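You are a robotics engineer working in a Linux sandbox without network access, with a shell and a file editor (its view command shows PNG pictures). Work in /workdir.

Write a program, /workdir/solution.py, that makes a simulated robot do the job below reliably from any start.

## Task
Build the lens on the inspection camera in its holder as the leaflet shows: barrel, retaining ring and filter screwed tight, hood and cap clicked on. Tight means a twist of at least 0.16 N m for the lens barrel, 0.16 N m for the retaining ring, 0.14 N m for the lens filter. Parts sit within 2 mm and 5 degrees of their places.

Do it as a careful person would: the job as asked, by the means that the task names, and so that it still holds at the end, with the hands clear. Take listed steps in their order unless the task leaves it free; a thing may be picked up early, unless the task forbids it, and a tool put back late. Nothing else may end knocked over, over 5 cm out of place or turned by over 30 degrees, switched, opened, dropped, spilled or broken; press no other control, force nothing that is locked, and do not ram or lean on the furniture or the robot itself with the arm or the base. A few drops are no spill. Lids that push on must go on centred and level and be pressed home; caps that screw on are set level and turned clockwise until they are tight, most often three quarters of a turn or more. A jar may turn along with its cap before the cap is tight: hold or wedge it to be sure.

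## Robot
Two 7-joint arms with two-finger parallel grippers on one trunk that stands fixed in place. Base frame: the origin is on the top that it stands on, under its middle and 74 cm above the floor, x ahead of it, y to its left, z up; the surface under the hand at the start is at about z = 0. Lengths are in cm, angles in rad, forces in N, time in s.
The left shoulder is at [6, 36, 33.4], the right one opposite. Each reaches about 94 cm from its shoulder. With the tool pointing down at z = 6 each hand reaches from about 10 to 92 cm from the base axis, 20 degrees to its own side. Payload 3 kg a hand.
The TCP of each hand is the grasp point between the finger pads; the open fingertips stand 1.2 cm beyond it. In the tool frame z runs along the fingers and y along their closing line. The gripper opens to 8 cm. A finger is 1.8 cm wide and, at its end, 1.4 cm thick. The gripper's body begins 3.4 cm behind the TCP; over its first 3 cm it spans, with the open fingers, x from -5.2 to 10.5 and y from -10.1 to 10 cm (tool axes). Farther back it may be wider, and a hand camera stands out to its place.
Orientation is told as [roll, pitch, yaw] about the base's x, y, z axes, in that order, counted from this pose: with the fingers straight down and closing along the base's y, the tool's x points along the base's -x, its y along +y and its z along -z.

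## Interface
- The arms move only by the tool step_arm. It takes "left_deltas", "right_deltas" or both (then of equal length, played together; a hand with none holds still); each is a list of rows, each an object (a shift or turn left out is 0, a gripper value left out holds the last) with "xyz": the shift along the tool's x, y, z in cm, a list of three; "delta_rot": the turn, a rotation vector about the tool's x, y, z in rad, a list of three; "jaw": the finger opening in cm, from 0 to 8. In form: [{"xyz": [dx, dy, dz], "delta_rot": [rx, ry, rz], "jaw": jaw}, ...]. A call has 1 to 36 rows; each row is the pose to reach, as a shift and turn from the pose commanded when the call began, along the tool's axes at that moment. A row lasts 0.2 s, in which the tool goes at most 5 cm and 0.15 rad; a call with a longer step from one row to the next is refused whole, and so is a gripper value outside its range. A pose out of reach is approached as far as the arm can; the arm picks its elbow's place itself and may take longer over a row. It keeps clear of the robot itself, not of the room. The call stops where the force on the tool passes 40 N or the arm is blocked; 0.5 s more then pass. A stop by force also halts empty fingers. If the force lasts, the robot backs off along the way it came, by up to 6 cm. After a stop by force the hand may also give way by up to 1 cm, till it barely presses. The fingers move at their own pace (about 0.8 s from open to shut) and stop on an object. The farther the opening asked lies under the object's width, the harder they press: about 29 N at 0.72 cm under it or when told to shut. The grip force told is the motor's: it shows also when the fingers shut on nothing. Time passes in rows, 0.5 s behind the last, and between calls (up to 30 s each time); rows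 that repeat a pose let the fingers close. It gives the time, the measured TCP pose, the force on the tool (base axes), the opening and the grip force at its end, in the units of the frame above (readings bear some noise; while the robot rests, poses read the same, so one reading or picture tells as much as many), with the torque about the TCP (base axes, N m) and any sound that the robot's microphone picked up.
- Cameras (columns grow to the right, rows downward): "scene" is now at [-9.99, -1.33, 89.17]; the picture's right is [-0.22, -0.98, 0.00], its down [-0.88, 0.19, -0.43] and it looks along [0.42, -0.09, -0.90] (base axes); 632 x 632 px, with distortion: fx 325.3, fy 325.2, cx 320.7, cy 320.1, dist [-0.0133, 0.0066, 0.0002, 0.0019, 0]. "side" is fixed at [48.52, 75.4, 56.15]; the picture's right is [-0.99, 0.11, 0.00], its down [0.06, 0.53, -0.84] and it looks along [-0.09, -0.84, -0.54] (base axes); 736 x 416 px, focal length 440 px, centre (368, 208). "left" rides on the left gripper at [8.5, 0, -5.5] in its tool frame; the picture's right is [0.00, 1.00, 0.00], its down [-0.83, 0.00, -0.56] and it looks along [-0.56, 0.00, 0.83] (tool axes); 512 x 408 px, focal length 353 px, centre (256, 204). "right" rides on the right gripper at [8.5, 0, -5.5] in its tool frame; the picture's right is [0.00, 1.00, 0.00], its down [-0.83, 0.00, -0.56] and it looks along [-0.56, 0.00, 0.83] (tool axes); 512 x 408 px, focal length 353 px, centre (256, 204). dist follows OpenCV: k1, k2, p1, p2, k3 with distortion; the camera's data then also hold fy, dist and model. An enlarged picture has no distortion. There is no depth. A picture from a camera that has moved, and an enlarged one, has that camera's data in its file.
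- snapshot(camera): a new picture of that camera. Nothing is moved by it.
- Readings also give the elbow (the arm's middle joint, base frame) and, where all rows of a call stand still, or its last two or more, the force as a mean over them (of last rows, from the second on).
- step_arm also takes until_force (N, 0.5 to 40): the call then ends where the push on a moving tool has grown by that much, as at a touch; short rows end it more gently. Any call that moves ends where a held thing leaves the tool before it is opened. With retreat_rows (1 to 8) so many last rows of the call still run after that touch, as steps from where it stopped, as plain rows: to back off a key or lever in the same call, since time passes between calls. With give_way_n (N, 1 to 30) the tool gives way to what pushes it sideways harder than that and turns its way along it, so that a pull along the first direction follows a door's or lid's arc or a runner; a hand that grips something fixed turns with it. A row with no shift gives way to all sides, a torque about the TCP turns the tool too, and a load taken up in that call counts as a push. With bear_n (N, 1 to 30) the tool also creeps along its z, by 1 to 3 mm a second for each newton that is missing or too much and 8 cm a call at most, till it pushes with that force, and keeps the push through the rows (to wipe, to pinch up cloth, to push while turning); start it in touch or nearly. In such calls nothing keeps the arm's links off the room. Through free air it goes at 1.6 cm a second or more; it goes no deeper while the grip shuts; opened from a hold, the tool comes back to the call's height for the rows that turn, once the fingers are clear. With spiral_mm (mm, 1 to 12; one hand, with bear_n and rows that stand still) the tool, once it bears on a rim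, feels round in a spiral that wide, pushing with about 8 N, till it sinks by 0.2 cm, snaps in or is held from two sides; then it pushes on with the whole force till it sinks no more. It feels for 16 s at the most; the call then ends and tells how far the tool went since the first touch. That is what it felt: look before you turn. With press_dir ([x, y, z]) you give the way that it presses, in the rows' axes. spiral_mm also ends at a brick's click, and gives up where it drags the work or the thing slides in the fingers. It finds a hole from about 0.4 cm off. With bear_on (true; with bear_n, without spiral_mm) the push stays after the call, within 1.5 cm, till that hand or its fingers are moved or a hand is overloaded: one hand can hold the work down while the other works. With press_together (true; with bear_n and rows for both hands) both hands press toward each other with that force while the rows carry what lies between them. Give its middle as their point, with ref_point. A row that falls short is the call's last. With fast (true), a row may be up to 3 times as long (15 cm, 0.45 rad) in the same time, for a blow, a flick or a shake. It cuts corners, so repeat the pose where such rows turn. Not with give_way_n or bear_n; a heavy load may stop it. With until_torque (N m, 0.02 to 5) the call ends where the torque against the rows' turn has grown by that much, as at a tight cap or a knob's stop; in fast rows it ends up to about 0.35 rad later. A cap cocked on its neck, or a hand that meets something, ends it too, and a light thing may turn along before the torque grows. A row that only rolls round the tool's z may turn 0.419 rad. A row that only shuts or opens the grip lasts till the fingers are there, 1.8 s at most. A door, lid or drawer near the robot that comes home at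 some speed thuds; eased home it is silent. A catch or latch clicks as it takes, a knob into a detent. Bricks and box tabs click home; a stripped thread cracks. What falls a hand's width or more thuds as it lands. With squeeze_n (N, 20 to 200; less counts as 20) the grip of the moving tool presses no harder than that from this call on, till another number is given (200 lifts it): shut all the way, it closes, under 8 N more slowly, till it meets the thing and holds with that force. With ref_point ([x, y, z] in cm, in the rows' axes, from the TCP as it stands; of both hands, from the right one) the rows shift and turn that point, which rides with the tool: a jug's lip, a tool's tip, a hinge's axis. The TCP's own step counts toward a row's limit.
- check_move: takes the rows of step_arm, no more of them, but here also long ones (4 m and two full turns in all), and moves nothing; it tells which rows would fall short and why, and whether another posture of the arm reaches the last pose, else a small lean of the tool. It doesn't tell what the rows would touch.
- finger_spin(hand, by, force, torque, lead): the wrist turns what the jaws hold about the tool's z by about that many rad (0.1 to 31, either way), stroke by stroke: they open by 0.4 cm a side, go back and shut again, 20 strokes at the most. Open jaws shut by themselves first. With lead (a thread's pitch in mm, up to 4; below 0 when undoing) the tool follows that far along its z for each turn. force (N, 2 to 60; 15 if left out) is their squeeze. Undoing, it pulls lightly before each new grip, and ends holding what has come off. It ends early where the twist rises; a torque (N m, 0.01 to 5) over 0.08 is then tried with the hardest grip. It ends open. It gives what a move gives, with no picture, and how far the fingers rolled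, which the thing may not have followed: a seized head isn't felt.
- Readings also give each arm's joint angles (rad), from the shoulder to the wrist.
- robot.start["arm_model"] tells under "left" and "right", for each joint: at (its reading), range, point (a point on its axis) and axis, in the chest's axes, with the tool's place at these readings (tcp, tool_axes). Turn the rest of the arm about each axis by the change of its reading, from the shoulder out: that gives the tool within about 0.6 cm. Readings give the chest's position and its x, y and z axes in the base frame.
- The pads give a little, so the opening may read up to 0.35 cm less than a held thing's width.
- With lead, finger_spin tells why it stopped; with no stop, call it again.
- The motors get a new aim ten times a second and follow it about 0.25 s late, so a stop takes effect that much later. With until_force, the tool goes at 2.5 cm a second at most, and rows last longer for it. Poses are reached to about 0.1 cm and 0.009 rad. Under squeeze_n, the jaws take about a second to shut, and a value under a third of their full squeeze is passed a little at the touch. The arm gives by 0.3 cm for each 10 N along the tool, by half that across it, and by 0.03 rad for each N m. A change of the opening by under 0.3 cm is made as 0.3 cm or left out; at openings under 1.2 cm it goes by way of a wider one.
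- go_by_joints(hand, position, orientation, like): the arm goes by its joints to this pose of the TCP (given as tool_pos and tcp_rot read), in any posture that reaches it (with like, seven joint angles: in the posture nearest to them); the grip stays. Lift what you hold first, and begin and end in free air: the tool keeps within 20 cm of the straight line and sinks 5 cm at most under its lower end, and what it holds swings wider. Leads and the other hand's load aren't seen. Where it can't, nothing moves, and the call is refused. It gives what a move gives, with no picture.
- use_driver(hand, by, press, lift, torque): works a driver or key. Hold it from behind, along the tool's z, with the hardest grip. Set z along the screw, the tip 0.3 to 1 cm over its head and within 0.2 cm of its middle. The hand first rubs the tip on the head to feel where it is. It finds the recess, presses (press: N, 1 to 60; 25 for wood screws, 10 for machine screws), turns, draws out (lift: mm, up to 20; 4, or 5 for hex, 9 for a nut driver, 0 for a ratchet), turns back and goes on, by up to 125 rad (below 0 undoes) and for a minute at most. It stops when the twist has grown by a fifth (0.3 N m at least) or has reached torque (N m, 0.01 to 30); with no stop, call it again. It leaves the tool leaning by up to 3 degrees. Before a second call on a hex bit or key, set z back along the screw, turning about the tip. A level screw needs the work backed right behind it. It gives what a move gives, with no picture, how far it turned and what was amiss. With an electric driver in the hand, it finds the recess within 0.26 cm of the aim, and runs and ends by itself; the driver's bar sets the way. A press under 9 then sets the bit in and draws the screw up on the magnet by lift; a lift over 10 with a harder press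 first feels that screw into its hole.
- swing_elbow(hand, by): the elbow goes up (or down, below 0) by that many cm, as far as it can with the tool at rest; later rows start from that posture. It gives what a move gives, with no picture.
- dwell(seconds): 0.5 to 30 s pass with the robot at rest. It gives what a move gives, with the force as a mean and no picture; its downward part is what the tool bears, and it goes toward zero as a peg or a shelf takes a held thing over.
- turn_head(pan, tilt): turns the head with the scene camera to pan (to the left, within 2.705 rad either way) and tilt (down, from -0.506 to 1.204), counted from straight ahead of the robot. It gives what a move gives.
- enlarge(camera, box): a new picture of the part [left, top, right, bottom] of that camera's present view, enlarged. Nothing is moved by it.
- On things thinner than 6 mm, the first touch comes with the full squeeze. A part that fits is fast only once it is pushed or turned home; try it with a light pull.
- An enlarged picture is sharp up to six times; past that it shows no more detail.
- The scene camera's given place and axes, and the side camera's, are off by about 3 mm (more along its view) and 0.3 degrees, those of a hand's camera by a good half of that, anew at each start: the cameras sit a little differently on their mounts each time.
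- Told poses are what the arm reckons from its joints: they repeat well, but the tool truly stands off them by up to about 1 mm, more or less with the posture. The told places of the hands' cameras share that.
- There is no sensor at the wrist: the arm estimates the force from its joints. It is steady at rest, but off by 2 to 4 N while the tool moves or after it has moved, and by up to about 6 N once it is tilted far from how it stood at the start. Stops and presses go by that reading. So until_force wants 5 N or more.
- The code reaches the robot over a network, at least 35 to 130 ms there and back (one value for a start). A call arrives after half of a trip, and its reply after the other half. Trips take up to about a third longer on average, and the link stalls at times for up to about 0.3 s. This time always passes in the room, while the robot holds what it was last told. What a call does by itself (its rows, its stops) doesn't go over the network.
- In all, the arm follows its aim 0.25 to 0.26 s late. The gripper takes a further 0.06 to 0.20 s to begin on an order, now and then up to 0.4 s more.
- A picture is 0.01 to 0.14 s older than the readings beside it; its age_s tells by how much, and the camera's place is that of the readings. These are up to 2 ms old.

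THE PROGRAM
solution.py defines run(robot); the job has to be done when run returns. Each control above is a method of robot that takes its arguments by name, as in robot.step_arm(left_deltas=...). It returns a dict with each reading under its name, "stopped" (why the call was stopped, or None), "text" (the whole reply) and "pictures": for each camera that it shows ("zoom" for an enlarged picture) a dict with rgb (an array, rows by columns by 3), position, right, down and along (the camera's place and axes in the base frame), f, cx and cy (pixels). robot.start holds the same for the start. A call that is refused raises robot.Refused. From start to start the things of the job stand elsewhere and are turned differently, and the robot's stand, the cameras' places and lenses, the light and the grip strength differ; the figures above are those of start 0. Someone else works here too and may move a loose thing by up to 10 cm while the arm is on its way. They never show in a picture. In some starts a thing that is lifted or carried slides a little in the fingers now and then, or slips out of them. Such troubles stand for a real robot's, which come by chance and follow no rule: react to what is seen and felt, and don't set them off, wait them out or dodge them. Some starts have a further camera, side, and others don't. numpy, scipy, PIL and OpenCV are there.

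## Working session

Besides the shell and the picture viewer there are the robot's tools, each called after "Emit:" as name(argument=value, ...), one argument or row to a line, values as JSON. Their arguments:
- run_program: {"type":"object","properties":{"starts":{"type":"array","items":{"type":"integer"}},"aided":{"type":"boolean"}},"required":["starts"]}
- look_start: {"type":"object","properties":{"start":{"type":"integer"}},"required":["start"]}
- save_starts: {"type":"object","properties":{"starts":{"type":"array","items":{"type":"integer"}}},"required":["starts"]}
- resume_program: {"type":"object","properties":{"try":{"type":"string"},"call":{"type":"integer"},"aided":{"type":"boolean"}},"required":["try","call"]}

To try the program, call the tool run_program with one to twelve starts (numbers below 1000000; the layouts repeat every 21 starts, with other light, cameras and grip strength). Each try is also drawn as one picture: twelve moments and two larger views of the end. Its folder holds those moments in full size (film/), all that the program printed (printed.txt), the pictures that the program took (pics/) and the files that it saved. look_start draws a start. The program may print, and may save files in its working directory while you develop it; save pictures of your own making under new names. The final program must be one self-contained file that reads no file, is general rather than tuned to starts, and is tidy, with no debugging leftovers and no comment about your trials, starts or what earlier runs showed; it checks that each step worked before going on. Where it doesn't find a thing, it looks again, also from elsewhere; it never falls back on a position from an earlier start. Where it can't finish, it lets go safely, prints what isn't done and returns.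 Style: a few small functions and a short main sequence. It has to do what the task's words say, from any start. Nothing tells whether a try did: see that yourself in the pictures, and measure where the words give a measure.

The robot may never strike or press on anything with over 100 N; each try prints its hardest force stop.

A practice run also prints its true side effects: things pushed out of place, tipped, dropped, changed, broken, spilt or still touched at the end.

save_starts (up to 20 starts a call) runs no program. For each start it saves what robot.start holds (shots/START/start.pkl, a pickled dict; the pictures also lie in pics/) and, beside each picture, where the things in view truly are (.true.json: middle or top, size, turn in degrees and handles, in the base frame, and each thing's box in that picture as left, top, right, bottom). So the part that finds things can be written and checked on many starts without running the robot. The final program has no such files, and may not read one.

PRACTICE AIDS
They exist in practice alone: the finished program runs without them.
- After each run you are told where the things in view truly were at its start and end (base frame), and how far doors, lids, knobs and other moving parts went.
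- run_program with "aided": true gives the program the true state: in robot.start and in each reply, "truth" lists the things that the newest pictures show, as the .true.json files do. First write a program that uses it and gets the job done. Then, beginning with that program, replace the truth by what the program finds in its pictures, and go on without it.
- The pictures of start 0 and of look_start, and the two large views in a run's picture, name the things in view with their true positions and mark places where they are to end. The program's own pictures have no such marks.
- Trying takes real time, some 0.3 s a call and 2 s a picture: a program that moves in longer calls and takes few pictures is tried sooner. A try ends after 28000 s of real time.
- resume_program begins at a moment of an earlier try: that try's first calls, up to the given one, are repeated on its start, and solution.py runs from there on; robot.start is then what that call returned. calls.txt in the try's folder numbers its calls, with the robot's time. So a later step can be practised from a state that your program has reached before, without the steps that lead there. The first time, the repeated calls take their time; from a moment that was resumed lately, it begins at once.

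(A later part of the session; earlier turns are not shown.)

```bash
cd /workdir; grep -v "touch$\|inspect\|  down\|STATE" runs/048_start40/log.txt | cut -c1-260 | sed -n 1,140p
```

```text
take lens barrel right twist 0.41 z [ 0.2  -0.16 -0.97] jaw 6.18 awkward 2.93 [ 36.35 -44.85   2.15]
  gap 4.05 23.1
  [2] held lens barrel 0.59 [-0.02  0.05  0.1 ] [-0.09 -0.41 -0.4 ] | free 0.59 [-0.02  0.05  0.1 ] [-0.09 -0.41 -0.4 ] gap 4.05 | true [37.8, -46.2] [2.2, 7.3] 92 seen [ 37.96 -46.27] 4.89
  [3] held lens barrel 0.21 [-0.23  0.02  0.09] [-0.17 -0.2  -0.72] | free 0.59 [ 0.01 -0.01 -0.03] [-0.01 -0.08 -0.06] gap 4.04 | true [36.0, -47.9] [2.1, 10.3] 0 seen [ 35.99 -47.94] 1.77
put down -1.05 [-0.77 -0.6  -0.22] [ 36.03 -47.98   6.26] axis [-0. -0.  1.] fall 0
  set [ 0.03 -0.02 -0.08]
take lens barrel right twist 0.49 z [ 0.  0. -1.] jaw 6.18 awkward 0.0 [ 36.  -48.    7.2]
  gap 4.08 25.9
  [6] held lens barrel 0.53 [ 0.01 -0.04  0.05] [0.09 0.13 0.  ] | free 0.54 [-0.02 -0.03  0.11] [0.11 0.02 0.  ] gap 4.08 | true [33.5, 6.3] [14.2, 22.4] 0 seen [33.62  6.38] 14.18
  [7] top front lens cell 0.72 [ 0.31 -0.22 -0.  ] | true [31.1, 2.0] [11.1, 12.7] 0 seen [31.18  1.98] 11.1
  lowered [0.01 0.08 2.33] [0.9 2.  0.2] gap 4.08
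  lowered [-0.1   0.16  0.37] [ 0.8  3.4 -3.7] gap 4.08
  [8] seat lens barrel 0.52 [ 0.1   0.07 -0.02] [-0.23  0.21] | true [30.8, 2.2] [4.7, 12.9] 0 seen [30.95  2.28] 4.68
  spin 13.0 6 gap 6.28 [-0.3   0.22 -0.15] [-0.9  0. ]
   ! 499 finger_spin the twist at the wrist rose to the torque asked for
  spin 12.27 6 gap 6.25 [-0.27  0.19 -0.01] [0.  0.2]
  spin -13.0 6 gap 6.13 [-0.28  0.21  0.14] [ 0.4 -0.9]
FAULT undo None | ['chest axes: [[1.0, 0.0, 0.0], [0.0, 1.0, 0.0], [0.0, 0.0, 1.0]]', 'fingers rolled: -13.003', 'strokes: 6']
  spin -12.57 5 gap 6.04 [-0.29  0.19  0.1 ] [ 0.7 -0.7]
FAULT undo None | ['chest axes: [[1.0, 0.0, 0.0], [0.0, 1.0, 0.0], [0.0, 0.0, 1.0]]', 'fingers rolled: -12.566', 'strokes: 5']
   ! 505 finger_spin it has come off its thread and is still held
  spin -6.28 3 gap 3.93 [-0.22  0.13  0.51] [-0.3  0.7]
FAULT undo it has come off its thread and is still held | ['fingers rolled: -6.283', 'strokes: 3', 'stopped: it has come off its thread and is still held']
TROUBLE 506 Trouble('the lens barrel does not screw on')
  [9] seat lens barrel 0.54 [-0.03 -0.08 -0.04] [0.31 0.07] | true [30.8, 2.2] [4.7, 12.9] 0 seen [30.85  2.12] 4.66
FAULT sits badly lens barrel engaged False
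  gap 3.94 24.9
TROUBLE 512 Trouble('the lens barrel did not go home')
  [10] held lens barrel 0.45 [ 0.01 -0.13  0.01] [-0.54  1.07  0.01] | free 0.5 [-0.29 -0.14 -0.29] [2.94 1.18 0.08] gap 3.94 | true [31.0, 2.1] [15.1, 23.5] 1 seen [31.03  2.08] 15.09
  [11] held lens barrel 0.55 [-0.03  0.05 -0.03] [ 0.12 -0.16 -0.  ] | free 0.55 [-0.03  0.05 -0.03] [ 0.12 -0.16 -0.  ] gap 3.94 | true [31.9, 18.0] [2.9, 11.2] 0 seen [32.04 18.05] 2.87
put down -0.0 [-0.01  0.02 -1.  ] [32.08 18.09  7.85] axis [ 0. -0.  1.] fall 0
  set [ 0.01  0.03 -0.08]
take lens barrel right twist -0.27 z [ 0.  0. -1.] jaw 6.18 awkward 0.0 [32. 18.  8.]
  gap 4.08 22.9
  [14] held lens barrel 0.49 [0.04 0.01 0.05] [0.4  0.17 0.  ] | free 0.53 [0.01 0.01 0.14] [-0.05  0.37  0.  ] gap 4.08 | true [35.2, 4.4] [14.2, 22.4] 0 seen [35.32  4.45] 14.17
  [15] top front lens cell 0.71 [ 0.05 -0.07 -0.  ] | true [30.9, 2.2] [11.1, 12.7] 0 seen [30.92  2.13] 11.1
  lowered [0.01 0.06 0.32] [-1.1  0.6  2. ] gap 4.08
  [16] seat lens barrel 0.54 [0.04 0.02 0.01] [-0.07  0.21] | true [30.8, 2.2] [4.7, 12.9] 0 seen [30.9   2.23] 4.71
  spin 13.0 5 gap 6.18 [-0.08  0.07 -0.24] [-0.2 -0.9]
   ! 558 finger_spin the twist at the wrist rose to the torque asked for
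  spin 11.92 6 gap 6.22 [-0.02  0.01 -0.17] [ 0.  -0.5]
take iris ring right twist 0.4 z [ 0.  0. -1.] jaw 6.2 awkward 0.0 [45.62  0.56  1.9 ]
  gap 4.62 23.8
  [19] held iris ring 0.41 [-0.07 -0.02 -0.02] [ 2.16 -0.05  0.04] | free 0.51 [-0.23 -0.09  0.12] [2.37 0.78 0.05] gap 4.62 | true [33.5, 6.4] [14.2, 15.6] 0 seen [33.6   6.49] 14.19
  [20] top lens barrel 0.52 [-0.04 -0.   -0.  ] | true [30.8, 2.2] [4.4, 12.6] 0 seen [30.85  2.18] 4.4
  lowered [0.06 0.01 2.57] [0.6 0.5 0.3] gap 4.62
  [21] seat iris ring 0.66 [ 0.02 -0.04  0.03] [-1.1 -0.2] | true [30.8, 2.1] [5.3, 6.7] 0 seen [30.87  2.15] 5.33
take scale ring right twist 0.52 z [ 0.  0. -1.] jaw 6.1 awkward 0.0 [ 25.65 -19.69   2.5 ]
  gap 4.63 24.7
  [24] held scale ring 0.61 [-0.02  0.01 -0.03] [ 1.42 -0.14  0.01] | free 0.62 [-0.01  0.01 -0.03] [ 1.4  -0.16  0.01] gap 4.63 | true [33.6, 6.3] [14.2, 15.4] 0 seen [33.62  6.34] 14.23
  [25] top lens barrel 0.52 [ 0.01 -0.04 -0.  ] | true [30.8, 2.2] [4.4, 12.6] 0 seen [30.86  2.14] 4.4
  lowered [ 0.01 -0.02  1.43] [1.3 1.3 1.4] gap 4.63
  [26] seat scale ring 0.67 [-0.09 -0.03  0.11] [-0.88 -0.98] | true [30.8, 2.2] [6.7, 7.9] 0 seen [30.76  2.16] 6.81
take focus ring right twist 0.01 z [ 0.  0. -1.] jaw 6.22 awkward 0.0 [ 51.15 -19.19   3.  ]
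  gap 4.72 25.8
  [29] held focus ring 0.67 [-0.03 -0.06 -0.05] [1.22 0.55 0.01] | free 0.7 [-0.   -0.05 -0.07] [0.72 0.15 0.  ] gap 4.72 | true [33.5, 6.4] [14.2, 17.8] 0 seen [33.58  6.41] 14.24
  [30] top lens barrel 0.5 [ 0.02 -0.04 -0.  ] | true [30.8, 2.2] [4.4, 12.6] 0 seen [30.88  2.15] 4.4
  lowered [ 0.09 -0.    0.03] [0.2 0.8 5.7] gap 4.72
  [31] seat focus ring 0.7 [0.03 0.04 0.09] [-0.38 -0.27] | true [30.9, 2.2] [7.9, 11.5] 0 seen [30.89  2.22] 7.99
take retaining ring right twist 0.64 z [ 0.  0. -1.] jaw 6.18 awkward 0.0 [14.54 -0.    1.7 ]
  gap 4.63 23.5
  [34] held retaining ring 0.46 [ 0.    0.02 -0.01] [2.13 0.4  0.05] | free 0.48 [ 0.02  0.01 -0.03] [2.06 0.45 0.05] gap 4.63 | true [33.6, 6.4] [14.2, 16.2] 0 seen [33.65  6.42] 14.19
  [35] top lens barrel 0.44 [ 0.01 -0.05 -0.  ] | true [30.8, 2.2] [4.4, 12.6] 0 seen [30.87  2.16] 4.4
  lowered [-0.02  0.02  0.31] [1.3 0.9 1.6] gap 4.63
  [36] seat retaining ring 0.6 [-0.    0.03 -0.  ] [-0.31 -0.32] | true [30.8, 2.2] [12.0, 14.0] 0 seen [30.86  2.22] 12.0
  spin 13.0 6 gap 7.05 [-0.1   0.   -0.22] [-0.5 -0.3]
   ! 675 finger_spin the twist at the wrist rose to the torque asked for
  spin 11.89 6 gap 6.97 [-0.01 -0.02 -0.13] [ 0.4 -1.4]
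  spin -12.58 6 gap 6.97 [-0.02 -0.01  0.15] [ 0.  -0.9]
FAULT undo None | ['chest axes: [[1.0, 0.0, 0.0], [0.0, 1.0, 0.0], [0.0, 0.0, 1.0]]', 'fingers rolled: -12.584', 'strokes: 6']
  spin -12.57 5 gap 6.97 [-0.03  0.03  0.18] [ 0.7 -0.5]
FAULT undo None | ['chest axes: [[1.0, 0.0, 0.0], [0.0, 1.0, 0.0], [0.0, 0.0, 1.0]]', 'fingers rolled: -12.566', 'strokes: 5']
   ! 681 finger_spin it has come off its thread and is still held
  spin -3.14 2 gap 4.6 [-0.04  0.04  0.49] [ 0.  -0.4]
FAULT undo it has come off its thread and is still held | ['fingers rolled: -3.142', 'strokes: 2', 'stopped: it has come off its thread and is still held']
TROUBLE 682 Trouble('the retaining ring does not screw on')
  [37] seat retaining ring 0.62 [ 0.01 -0.   -0.02] [0.02 0.55] | true [30.8, 2.2] [12.0, 14.0] 0 seen [30.88  2.2 ] 11.98
  spin 13.0 5 gap 7.0 [-0.02  0.05 -0.07] [-0.2 -0.5]
   ! 689 finger_spin the twist at the wrist rose to the torque asked for
  spin 11.96 7 gap 7.0 [-0.04  0.02 -0.22] [ 0.7 -0.9]
take lens filter left twist -0.0 z [ 0.  0. -1.] jaw 6.18 awkward 0.0 [ 15.63 -17.15   1.45]
  gap 4.6 23.7
  [40] held lens filter 0.58 [0.05 0.01 0.04] [-0.59 -0.08  0.  ] | free 0.6 [-0.01 -0.03  0.14] [-1.7   0.7   0.03] gap 4.6 | true [33.8, -1.8] [15.2, 16.6] 0 seen [33.84 -1.92] 15.18
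  [41] top retaining ring 0.56 [-0.01  0.03 -0.  ] | true [30.8, 2.2] [11.7, 13.7] 0 seen [30.83  2.11] 11.7
  lowered [ 0.03 -0.03  0.14] [0.3 1.1 0.8] gap 4.6
  [42] seat lens filter 0.73 [-0.05  0.01 -0.09] [ 0.41 -0.61] | true [30.8, 2.2] [13.3, 14.7] 0 seen [30.79  2.09] 13.35
  spin 13.0 6 gap 7.0 [-0.01 -0.06 -0.19] [ 0.2 -0.5]
   ! 722 finger_spin the twist at the wrist rose to the torque asked for
  spin 5.1 4 gap 6.93 [ 0.02  0.   -0.13] [0.4 0.2]
  spin -13.0 5 gap 7.03 [0.01 0.03 0.14] [-1.9  0.3]
FAULT undo None | ['chest axes: [[1.0, 0.0, 0.0], [0.0, 1.0, 0.0], [0.0, 0.0, 1.0]]', 'fingers rolled: -13.003', 'strokes: 5']
   ! 726 finger_spin it has come off its thread and is still held
  spin -6.63 3 gap 4.65 [0.02 0.03 0.49] [-1.1 -0.2]
FAULT undo it has come off its thread and is still held | ['fingers rolled: -6.632', 'strokes: 3', 'stopped: it has come off its thread and is still held']
TROUBLE 727 Trouble('the lens filter does not screw on')
  [43] seat lens filter 0.74 [-0.03 -0.04 -0.08] [0.66 0.79] | true [30.8, 2.2] [13.3, 14.7] 0 seen [30.82  2.05] 13.36
FAULT sits badly lens filter engaged False
  gap 4.63 24.9
TROUBLE 733 Trouble('the lens filter did not go home')
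  [44] held lens filter 0.62 [-0.02 -0.    0.03] [0.11 0.53 0.  ] | free 0.63 [-0.03 -0.    0.04] [ 0.17  0.51 -0.  ] gap 4.63 | true [30.8, 2.2] [16.1, 17.5] 0 seen [30.83  2.06] 16.06
  refused [29.99 18.    4.23] [ 0.4   0.39  0.38  2.51  2.6  -0.28 -2.51]
  [45] held lens filter 0.56 [-0.02 -0.03 -0.01] [ 0.29  0.49 -0.  ] | free 0.58 [-0.01 -0.03 -0.02] [ 0.23  0.5  -0.  ] gap 4.63 | true [30.0, 18.0] [2.8, 4.3] 1 seen [30.04 17.99] 2.8
put down -0.0 [ 0.01 -0.01 -1.  ] [29.99 18.01  2.22] axis [ 0. -0.  1.] fall 0
  set [ 0.   -0.06  0.02]
take lens filter right twist -0.24 z [ 0.  0. -1.] jaw 6.18 awkward 0.0 [30.   18.    2.25]
  gap 4.63 24.7
  [48] held lens filter 0.56 [ 0.    0.06 -0.02] [-0.92 -0.13  0.01] | free 0.62 [0.03 0.04 0.01] [-2.31  0.33  0.04] gap 4.63 | true [35.3, 4.5] [15.2, 16.6] 0 seen [35.37  4.53] 15.24
  [49] top retaining ring 0.5 [-0.04 -0.02 -0.  ] | true [30.8, 2.2] [11.7, 13.7] 0 seen [30.83  2.18] 11.7
  lowered [0.01 0.02 0.16] [-0.5  1.9  1.6] gap 4.63
  [50] seat lens filter 0.66 [-0.06 -0.03 -0.08] [0.85 0.56] | true [30.8, 2.2] [13.3, 14.7] 0 seen [30.82  2.17] 13.36
  spin 13.0 5 gap 7.03 [-0.02 -0.05 -0.24] [ 1.4 -0.7]
   ! 783 finger_spin the twist at the wrist rose to the torque asked for
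  spin 5.81 4 gap 7.0 [-0.04 -0.02 -0.04] [0. 0.]
take lens hood right twist -0.02 z [ 0.  0. -1.] jaw 6.8 awkward 0.0 [ 29.09 -32.45   3.4 ]
  gap 5.29 24.7
  [53] held lens hood 0.6 [ 0.02 -0.01  0.04] [0.47 0.13 0.  ] | free 0.61 [ 0.01 -0.01  0.04] [0.49 0.16 0.  ] gap 5.29 | true [33.5, 6.3] [16.1, 18.7] 0 seen [33.57  6.4 ] 16.02
  [54] top lens filter 0.64 [-0.01 -0.03 -0.  ] | true [30.8, 2.2] [13.1, 14.5] 0 seen [30.85  2.17] 13.14
  lowered [0.03 0.05 0.11] [1.6 2.1 2.8] gap 5.29
  [55] seat lens hood 0.66 [-0.03  0.07 -0.06] [-0.17  0.11] | true [30.8, 2.2] [14.2, 16.8] 0 seen [30.83  2.27] 14.14
FAULT click
TROUBLE 817 Trouble('no click (injected)')
  [56] seat lens hood 0.67 [-0.03  0.02 -0.04] [-0.15  0.15] | true [30.8, 2.2] [14.2, 16.8] 0 seen [30.83  2.22] 14.16
FAULT sits badly lens hood engaged True
   ~ 824 heard: snap
  press [0.07 0.03 0.06] [0.1 0.9 3. ] True
take dust cap left twist -0.03 z [ 0.  0. -1.] jaw 6.78 awkward 0.0 [26.75 29.15  2.7 ]
  gap 5.19 23.1
  refused [55.1  25.09 24.99] [ 0.04 -0.1   0.13  2.5   0.87  0.57 -0.84]
  [59] held dust cap 0.61 [-0.01  0.02  0.02] [ 0.12 -0.35  0.  ] | free 0.61 [-0.01  0.02  0.02] [ 0.12 -0.35  0.  ] gap 5.19 | true [33.7, -1.8] [18.2, 19.5] 0 seen [33.76 -1.96] 18.12
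  [60] top lens hood 0.58 [ 0. -0. -0.] | true [30.8, 2.2] [14.1, 16.7] 0 seen [30.84  2.08] 14.05
  lowered [ 0.05 -0.08  0.16] [0.3 0.9 1.4] gap 5.19
  [61] seat dust cap 0.87 [-0.02  0.01  0.  ] [-0.26  0.21] | true [30.8, 2.2] [16.4, 17.7] 0 seen [30.82  2.1 ] 16.32
   ~ 862 heard: snap
  press [ 0.02 -0.04  0.09] [1.5 1.3 2.1] True
```

View /workdir/runs/048_start40/film.png

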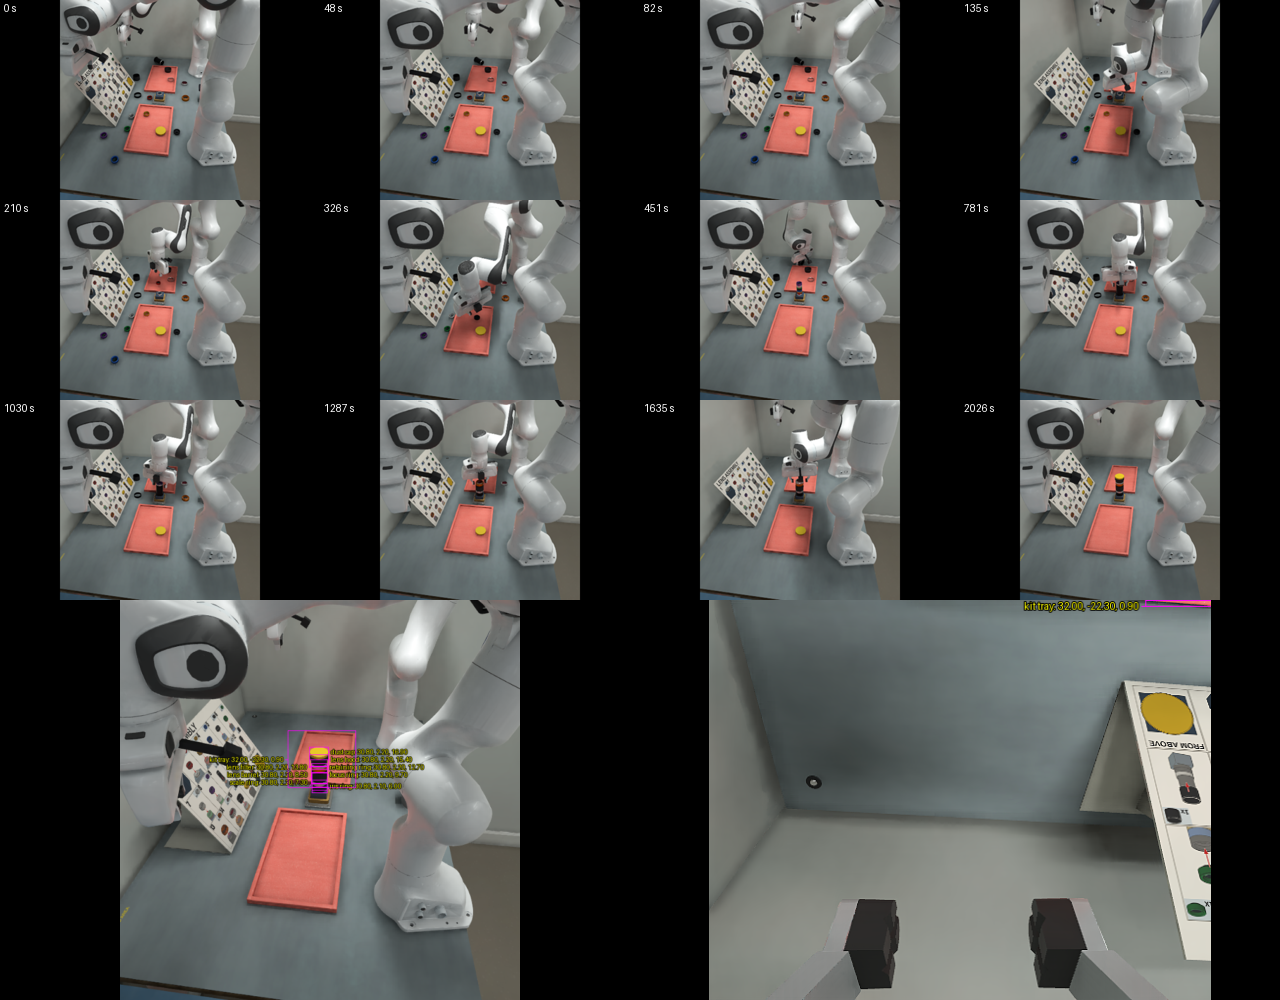

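```bash
cd /workdir && cat dev/final.sh && wc -l src/*.py && dev/final.sh; wc solution.py
```

```text
#!/bin/bash
cd /workdir; cat src/*.py | grep -v '#dev$' | python3 -c "
import sys,re
s=sys.stdin.read(); s=re.sub(r'\n{4,}','\n\n\n',s); open('solution.py','w').write(s)"
python3 -m py_compile solution.py && echo built; wc -l solution.py; awk 'length>130' solution.py | wc -l; python3 -m pyflakes solution.py 2>/dev/null
   79 src/a_head.py
  114 src/b_parts.py
  247 src/c_vision.py
  232 src/d_bench.py
  302 src/e_arm.py
  204 src/f_plan.py
  441 src/g_job.py
 1619 total
built
1598 solution.py
3
 1598 10165 82130 solution.py
```

```bash
cd /workdir && sed -n 1,420p solution.py
```

```text
"""Builds the lens on the inspection camera, part by part in the leaflet's order.

Lengths are in cm and angles in rad, in the base frame. Every part is a solid of revolution: it is
found and measured by fitting the outline of its cross-section to the hand cameras' pictures.
"""
import copy
import heapq
import itertools
import math
import re
from contextlib import suppress
from dataclasses import dataclass, replace
from functools import cached_property

import cv2
import numpy as np
from scipy.ndimage import maximum_filter
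from scipy.optimize import least_squares, linear_sum_assignment
from scipy.spatial.transform import Rotation

UP = np.array([0.0, 0.0, 1.0])
deg = math.radians


class Trouble(Exception):
    """A step did not work."""


# ---------------------------------------------------------------- geometry

def unit(v):
    v = np.asarray(v, float)
    return v / (np.linalg.norm(v, axis=-1, keepdims=True) + 1e-12)


def turn(rotvec):
    return cv2.Rodrigues(np.asarray(rotvec, float))[0]


def rotvec(R):
    return Rotation.from_matrix(R).as_rotvec()


def aligning(a, b):
    """The least turn that takes direction a to b."""
    return Rotation.align_vectors([b], [a])[0].as_matrix()


def heading(yaw):
    return np.array([math.cos(yaw), math.sin(yaw), 0.0])


def tool_axes(yaw, tilt=0.0):
    """Fingers down and closing level; a positive tilt lifts the hand's camera side."""
    return turn(yaw * UP) @ turn([0, tilt, 0]) @ np.diag([-1.0, 1.0, -1.0])


def yaw_of(R):
    return math.atan2(-R[0, 1], R[1, 1])


def axes_about(axis):
    x = unit(np.cross([0, 1, 0] if abs(axis[1]) < 0.9 else [1, 0, 0], axis))
    return np.stack([x, np.cross(axis, x), axis], 1)


def grid(*values):
    return np.stack(np.meshgrid(*values, indexing="ij"), -1).reshape(-1, len(values))


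def span(reach, step):
    n = math.ceil(reach / step)
    return np.arange(-n, n + 1) * step


def apart(a, b):
    return math.hypot(a[0] - b[0], a[1] - b[1])


# ---------------------------------------------------------------- the parts

@dataclass(eq=False)
class Part:
    name: str
    profile: list                   # the cross-section's corners (radius, height), anticlockwise
    colour: tuple
    seat: float = 0.0               # height of its foot once built in
    grip: float = 0.6               # height of the fingertips over its foot
    joint: str = "set"              # or "screw" or "click"
    patch: tuple = None             # radius, height and colour of a second colour on it
    bands: tuple = ()               # radius and height of the circles at which its colour changes
    ends_alike: bool = False        # in outline
    knurl: float = None             # height of a knurled band that tells its ends apart
    astray: bool = False            # once lost, it may rest in any way
    engaged: bool = False           # turned or pressed on: lifting it might lift the camera out of its holder
    foot: np.ndarray = None
    axis: np.ndarray = None
    among: tuple = ()               # other parts that may hide some of it
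    views: tuple = ()               # close pictures of it where it rests now

    def __post_init__(self):
        self.profile = np.array(self.profile, float)
        self.radius, self.height = self.profile.max(0)
        r, z = self.profile.T
        self.width = 2 * r[z >= self.grip].max()                # between the fingers
        self.shoulder = z[2 * r > self.width - 0.05].max()      # up to where it is that wide
        self.jaw = 2 * self.radius + 1.4                        # an opening that clears it
        self.tall = self.height > 2 * self.radius

    @property
    def middle(self):
        return self.foot + self.axis * self.height / 2

    @property
    def top(self):
        return self.foot + self.axis * self.height

    @property
    def depth(self):
        """How far under its middle its lowest point is."""
        r, z = self.profile.T
        return max(r * math.hypot(*self.axis[:2]) + (self.height / 2 - z) * self.axis[2])

    @property
    def lowest(self):
        return self.middle[2] - self.depth

    def at(self, foot, axis=UP):
        return replace(self, foot=foot, axis=axis)

    def turned(self, axis):
        return self.at(self.middle - axis * self.height / 2, axis)

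    def swung(self, by, pivot):
        return self.at(pivot + turn(by) @ (self.foot - pivot), turn(by) @ self.axis)

    def centred(self):
        """As the closing fingers leave it, in the tool's frame."""
        return self.at(self.foot * [1, 0, 1], unit(self.axis * [1, 0, 1]))

    def move_to(self, seen):
        self.foot, self.axis, self.views = (seen.foot, seen.axis, self.views) if seen else (None, None, ())

    def lying(self, yaw):
        """Its axis when it lies on its side."""
        return min((unit(heading(yaw) + slope * UP) for slope in span(0.06, 0.015)), key=lambda a: self.at(UP, a).depth)

    def settled(self, axis):
        """The axis nearest to this one with which it rests on the bench."""
        return np.sign(axis[2]) * UP if abs(axis[2]) > 0.7 else self.lying(math.atan2(axis[1], axis[0]))

    def resting(self, place, axis=UP):
        return self.at(place + self.at(place, axis).depth * UP - axis * self.height / 2, axis)


def cell(height, bore):
    return [(bore, 0), (1.1, 0), (1.2, 0.1), (1.2, 0.4), (1.65, 0.4), (1.7, 0.45), (1.7, height - 0.05),
            (1.65, height), (1.33, height), (1.24, height - 0.09), (1.24, height - 0.45), (bore, height - 0.45)]


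def ring(height, *band):
    return [(2.1, 0), (2.35, 0), *band, (2.35, height - 0.04), (2.31, height), (2.14, height), (2.1, height - 0.04)]


BLACK, SILVER = (26, 26, 26), (175, 175, 175)
RIDGES = 48                         # of a knurl
MOUNT = Part("camera's mount", [(0, 0), (1.75, 0), (1.75, 0.54), (1.69, 0.6), (1.32, 0.6), (1.24, 0.52), (1.24, 0.1), (0, 0.1)],
             SILVER, 4.6, patch=(3.3, -2.4, (170, 135, 75)))
PARTS = [
    Part("rear lens cell", cell(1.4, 0), (125, 29, 23), 4.8),
    Part("short spacer", cell(1.2, 0.95), (150, 115, 35), 5.8),
    Part("second lens cell", cell(1.6, 0), (38, 80, 155), 6.6),
    Part("aperture stop", cell(1.3, 0.38), BLACK, 7.8),
    Part("third lens cell", cell(1.4, 0), (34, 110, 54), 8.7),
    Part("long spacer", cell(1.8, 0.95), SILVER, 9.7),
    Part("front lens cell", cell(1.6, 0), (105, 58, 128), 11.1),
    Part("lens barrel", [(1.8, 0), (2.39, 0), (2.39, 0.84), (2.33, 0.9), (2.05, 0.9), (2.05, 8.13), (1.98, 8.2), (1.79, 8.2)],
         BLACK, 4.4, 6.0, "screw", (2.05, 7.8, SILVER), [(2.05, 7.43), (2.05, 8.11)]),
    Part("iris ring", ring(1.4, (2.4, 0.08), (2.4, 0.58), (2.35, 0.6)), BLACK, 5.3, 0.7, ends_alike=True, knurl=0.35),
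    Part("scale ring", ring(1.2), SILVER, 6.7, 0.5, ends_alike=True),
    Part("focus ring", ring(3.6, (2.41, 0.3), (2.41, 3.3), (2.35, 3.32)), BLACK, 7.9, 1.8, ends_alike=True),
    Part("retaining ring", [(2.1, 0), (2.35, 0), (2.39, 0.57), (2.39, 1.32), (2.33, 1.41), (2.05, 1.41), (2.05, 1.92), (1.97, 2),
                            (1.68, 2), (1.68, 1.45), (1.4, 1.45), (1.4, 1), (2.1, 1)],
         (190, 105, 22), 11.7, 0.5, "screw", None, [(2.05, 1.46), (2.05, 1.9)]),
    Part("lens filter", [(2.1, 0), (2.35, 0), (2.39, 0.1), (2.39, 0.82), (2.33, 0.9), (2.03, 0.9), (2.03, 1.4), (1.8, 1.4),
                         (1.8, 1.02), (0, 1.02), (0, 0.6), (2.1, 0.6)], SILVER, 13.14, 0.25, "screw"),
    Part("lens hood", [(2.09, 0), (2.4, 0), (2.4, 0.7), (2.7, 1.3), (2.7, 2.6), (2.52, 2.6), (2.52, 1.3), (2.09, 0.7)],
         BLACK, 14.05, 1.4, "click"),
    Part("dust cap", [(0, 0), (2.47, 0), (2.47, 0.5), (2.69, 0.5), (2.69, 1.2), (2.6, 1.3), (0, 1.3)],
         (205, 168, 48), 16.17, 0.7, "click"),
]


# ---------------------------------------------------------------- pictures

def sample(image, pixels):
    """The image's values at these pixels."""
    flat = pixels.reshape(-1, 2).astype(np.float32) - 0.5
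    padded = np.pad(flat, ((0, 512 - len(flat) % 512), (0, 0))).reshape(-1, 512, 2)
    values = cv2.remap(image, padded, None, cv2.INTER_LINEAR, borderMode=cv2.BORDER_REPLICATE)
    return values.reshape(-1, 3)[:len(flat)].reshape(*pixels.shape[:-1], 3)


def edge_field(image, blur, faint):
    """Per pixel: the edge's direction as a vector of twice its angle, and its strength, from 0 to 1."""
    gx, gy = (cv2.Sobel(image, -1, *d, scale=1 / 8) for d in ((1, 0), (0, 1)))
    field = np.stack([gx * gx - gy * gy, 2 * gx * gy, gx * gx + gy * gy], -1).sum(2)
    field = cv2.GaussianBlur(field, (0, 0), blur)
    return field / (field[..., 2:] + faint ** 2)


@dataclass
class Picture:
    position: np.ndarray
    axes: np.ndarray                # columns: right, down, along
    f: float
    centre: tuple
    rgb: np.ndarray = None

    @cached_property
    def tones(self):
        return cv2.GaussianBlur(np.log(self.rgb.astype(np.float32) + 25), (0, 0), 0.7)

    @cached_property
    def edges(self):
        return edge_field(self.tones, 0.5, 0.06)

    def corrected(self, error):
        """The picture with its camera shifted and turned along its own axes."""
        return replace(self, position=self.position + self.axes @ error[:3], axes=self.axes @ turn(error[3:]))

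    def reduced(self, by):
        rgb = cv2.resize(self.rgb, None, fx=by, fy=by, interpolation=cv2.INTER_AREA)
        return replace(self, f=self.f * by, centre=np.multiply(self.centre, by), rgb=rgb)

    def project(self, points):
        local = (points - self.position) @ self.axes
        return self.f * local[..., :2] / np.maximum(local[..., 2:], 0.1) + self.centre

    def scale(self, point):
        """Pixels per cm there."""
        return self.f / max((point - self.position) @ self.axes[:, 2], 0.1)

    def shows(self, points):
        """Which points lie in the picture and not behind the open fingers."""
        pixels = self.project(points)
        across, down = np.moveaxis((pixels - self.centre) / self.f, -1, 0)
        inside = (pixels > 2).all(-1) & (pixels < np.array(self.rgb.shape[1::-1]) - 2).all(-1)
        return inside & ((down < 0.27) | (abs(across) < 0.37))

    def colours(self, points):
        """The tones at these points; not a number where they are not seen."""
        return np.where(self.shows(points)[..., None], sample(self.tones, self.project(points)), np.nan)

    def normals(self, points, tangents):
        along = unit(self.project(points + 0.01 * tangents) - self.project(points))
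        return along[:, ::-1] * [1, -1]

    def support(self, points, tangents, shifts):
        """How well a line's points lie on edges of their direction, for each shift of the line."""
        nx, ny = self.normals(points, tangents).T
        field = sample(self.edges, self.project(points + shifts[:, None]))
        return (field[..., 0] * (nx * nx - ny * ny) + field[..., 1] * 2 * nx * ny).mean(1)

    def nearest_edges(self, points, tangents, reach):
        """For each point of a line: the edge's pixel beside it, the normal there and a weight."""
        pixels, normals = self.project(points), self.normals(points, tangents)
        steps = span(reach + 1, 0.5)
        rays = pixels[:, None] + steps[:, None] * normals[:, None]
        tones = np.mean([sample(self.tones, rays + k * normals[:, None, ::-1] * [1, -1]) for k in range(-2, 3)], 0)
        rise = np.linalg.norm(tones[:, 2:] - tones[:, :-2], axis=2)
        before, here, after, steps = rise[:, :-2], rise[:, 1:-1], rise[:, 2:], steps[2:-2]
        peaks = (here > before) & (here >= after)
        best = np.arange(len(points)), np.argmax(peaks * np.sqrt(here) * np.exp(-(steps / reach) ** 2), 1)
        fine = (before - after) / np.minimum(before - 2 * here + after, -1e-9)
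        offsets = steps[best[1]] + 0.25 * np.clip(fine[best], -1, 1)
        return pixels + offsets[:, None] * normals, normals, peaks[best] * np.minimum(here[best] / 0.06, 1)


# ---------------------------------------------------------------- seeing a part

LOOSELY = dict(rise=0.15, lean=0.06)                # the freedom of a fit where the part need not rest flat
TRAY_TINT = np.array([0.15, -0.4, -0.48])           # how bare metal changes its colour where it mirrors a tray


def facets(part):
    """The cross-section's sides and their outward normals."""
    sides = np.roll(part.profile, -1, 0) - part.profile
    return sides, unit(sides[:, ::-1] * [1, -1])


def revolve(part, sections, angles):
    """Vectors (radius, height) of the cross-section turned about the part's axis."""
    local = np.stack([sections[:, 0] * np.cos(angles), sections[:, 0] * np.sin(angles), sections[:, 1]], 1)
    return local @ axes_about(part.axis).T


def unhidden(part, points, eye):
    """Which points neither the part nor those around it hide."""
    rays = points[:, None] + unit(eye - points)[:, None] * np.linspace(0.2, 3, 50)[:, None] ** 2
    seen = np.ones(len(points), bool)
    for solid in (part, *part.among):
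        body = np.zeros((900, 300), np.uint8)
        cv2.fillPoly(body, [np.round(solid.profile * 100).astype(np.int32) + [0, 5]], 1)
        x, y, z = np.moveaxis((rays - solid.foot) @ axes_about(solid.axis) * 100, -1, 0)
        cells = np.clip(z + 5.5, 0, 899).astype(int), np.minimum(np.hypot(x, y) + 0.5, 299).astype(int)
        seen &= ~cv2.erode(body, np.ones((3, 3)))[cells].any(1)
    return seen


def outline(part, eye, n):
    """Points and tangents of the part's contours as seen from there, n to a circle."""
    sides, normals = facets(part)
    x, y, z = (eye - part.foot) @ axes_about(part.axis)
    angles = np.linspace(0, math.tau, n, endpoint=False)
    lines = [(r, h, a, 1, 0, a + math.pi / 2) for r, h in part.bands for a in angles]
    for (r, h), side, before, normal in zip(part.profile, sides, np.roll(normals, 1, 0), normals):
        sight = np.stack([x * np.cos(angles) + y * np.sin(angles) - r, np.full(n, z - h)], 1)
        if r > 0 and before[0] * normal[1] > before[1] * normal[0]:
            lines += [(r, h, a, 1, 0, a + math.pi / 2) for a in angles[(sight @ before) * (sight @ normal) < 0]]
        grazing = (normal[0] * r + normal[1] * (h - z)) / (normal[0] * math.hypot(x, y) + 1e-9)
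        if normal[0] > 0.5 and abs(grazing) < 1:
            count = int(np.linalg.norm(side) * n / 12)
            for k, way in itertools.product(range(count), (1, -1)):
                a = math.atan2(y, x) + way * math.acos(grazing)
                lines.append((*((r, h) + side * (k + 0.5) / count), a, *unit(side), a))
    lines = np.array(lines)
    points, tangents = part.foot + revolve(part, lines[:, :2], lines[:, 2]), revolve(part, lines[:, 3:5], lines[:, 5])
    seen = unhidden(part, points, eye)
    return points[seen], tangents[seen]


def colour_match(part, picture):
    """How like the part's colours the picture is where the part would be, from 0 to 1."""
    sides, normals = facets(part)
    skin = np.array([(*(corner + side * k), *normal) for corner, side, normal in zip(part.profile, sides, normals)
                     for k in np.linspace(0, 1, round(np.linalg.norm(side) / 0.2) + 2)[1:-1]])
    skin, angles = np.repeat(skin, 16, 0), np.tile(np.arange(16) * math.tau / 16, len(skin))
    walls = part.ends_alike and part.among      # shiny walls mirror the bench, but a ring's top mirrors the barrel
    plain = (revolve(part, skin[:, 2:], angles)[:, 2] > (-0.1 if walls else 0.85)) & (skin[:, 0] > 0.65 * part.radius)
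    areas = [(part.foot + revolve(part, skin[plain, :2], angles[plain]), part.colour, 0.3)]
    if part.patch:
        areas.append((part.foot + revolve(part, np.tile(part.patch[:2], (16, 1)), angles[:16]), part.patch[2], 0.9))
    match = 1.0
    for points, colour, mirror in areas:
        points = points[unhidden(part, points, picture.position) & picture.shows(points)]
        if len(points):
            gain, share = grid(np.geomspace(0.1 if colour == BLACK else 0.4, 2, 16), [-0.67, 0, 0.5, 1]).T[..., None]
            change = mirror * TRAY_TINT * colour * share.clip(0) if colour == SILVER else 0.12 * (max(colour) - np.array(colour)) * share
            shades = np.log(np.clip(gain * (colour + change), 0, 255) + 25)
            misses = np.linalg.norm(sample(picture.tones, picture.project(points))[:, None] - shades, axis=2).min(1)
            match /= 1 + (np.quantile(misses, 0.4) / 0.27) ** 4
    return match


def knurled(part, picture, height):
    """How plainly the part's wall shows the ridges of a knurl at this height."""
    angles = np.linspace(0, math.tau, 720, endpoint=False)
    outward = revolve(part, np.tile([1, 0], (720, 1)), angles)
    points = part.foot + height * part.axis + part.radius * outward
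    facing = (outward * unit(picture.position - points)).sum(1) > 0.25
    tones = sample(picture.tones, picture.project(points)).mean(1)
    steps = np.clip(tones - np.roll(tones, 6), -0.1, 0.1) * facing
    return abs(np.fft.rfft(steps))[RIDGES - 4:RIDGES + 5].max() / max(facing.sum(), 100)


def right_way_round(part, picture):
    """The part turned end for end if its knurl shows at the other end."""
    if part.knurl and knurled(part, picture, part.height - part.knurl) > max(0.025, 1.5 * knurled(part, picture, part.knurl)):
        return part.turned(-part.axis)
    return part


def search(part, picture, shifts, count):
    """Yields the part at the best few of these shifts, each with how well its outline lies on edges there."""
    fit = picture.support(*outline(part, picture.position, 32), shifts)
    for _ in range(count):
        best = fit.argmax()
        yield part.at(part.foot + shifts[best], part.axis), fit[best]
        fit[np.linalg.norm(shifts - shifts[best], axis=1) < 0.19] = 0


def refine(part, picture, rise=0.03, lean=0.01):
    """The part fitted to the picture's edges, free to rise and lean by about so much, and the share of its
    outline that lies on edges, counted in the direction in which that is least."""
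    slack = np.array([0.3, 0.3, rise, lean, lean, 0.1])
    scale = picture.scale(part.middle)
    blur = max(0.8, 0.02 * scale)
    for reach in (0.2, 0.1, 0.05):
        points, tangents = outline(part, picture.position, 100)
        edges, normals, weights = picture.nearest_edges(points, tangents, max(reach * scale, 2))
        inside = ((edges > 3) & (edges < np.array(picture.rgb.shape[1::-1]) - 3)).all(1)
        weights *= inside
        miss = ((picture.project(points) - edges) * normals).sum(1) / blur
        pull = np.stack([((picture.project(points + d) - picture.project(points)) * normals).sum(1)
                         for d in np.eye(3) * 0.001], 1) / (0.001 * blur)
        J = np.hstack([pull, np.cross(points - part.middle, pull)]) * slack
        step = np.zeros(6)
        for tolerance in np.geomspace(max(reach * scale / blur / 2, 1), 1, 6):
            weighted = J.T * weights / (1 + ((miss + J @ step) / tolerance) ** 2) ** 2 / 10
            step = -np.linalg.solve(weighted @ J + np.eye(6), weighted @ miss)
        axis = turn(step[3:] * slack[3:]) @ part.axis
        part = part.at(part.middle + step[:3] * slack[:3] - axis * part.height / 2, axis)
    wanted, found = (normals.T * share @ normals for share in (0.25 + 0.75 * inside, weights * np.exp(-(miss + J @ step) ** 2)))
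    return part, np.linalg.eigvals(np.linalg.solve(wanted + 1e-6 * np.eye(2), found)).real.min()


def likeness(part, picture, **freedom):
    """How well the part explains the picture in outline and colour, from 0 to 1."""
    return refine(part, picture, **freedom)[1] * colour_match(part, picture)


def best_of(*fits):
    return max(fits, key=lambda fit: fit[1])


def recognise(guesses, picture, shifts, expected=None, **freedom):
    """The best of these guesses at a part's pose fitted to the picture, and a score from 0 to 1."""
    coarse = picture.reduced(min(1, 13 / picture.scale(guesses[0].middle)))
    found = [peak for guess in guesses for peak in search(guess, coarse, shifts, max(1, 6 // len(guesses)))]
```

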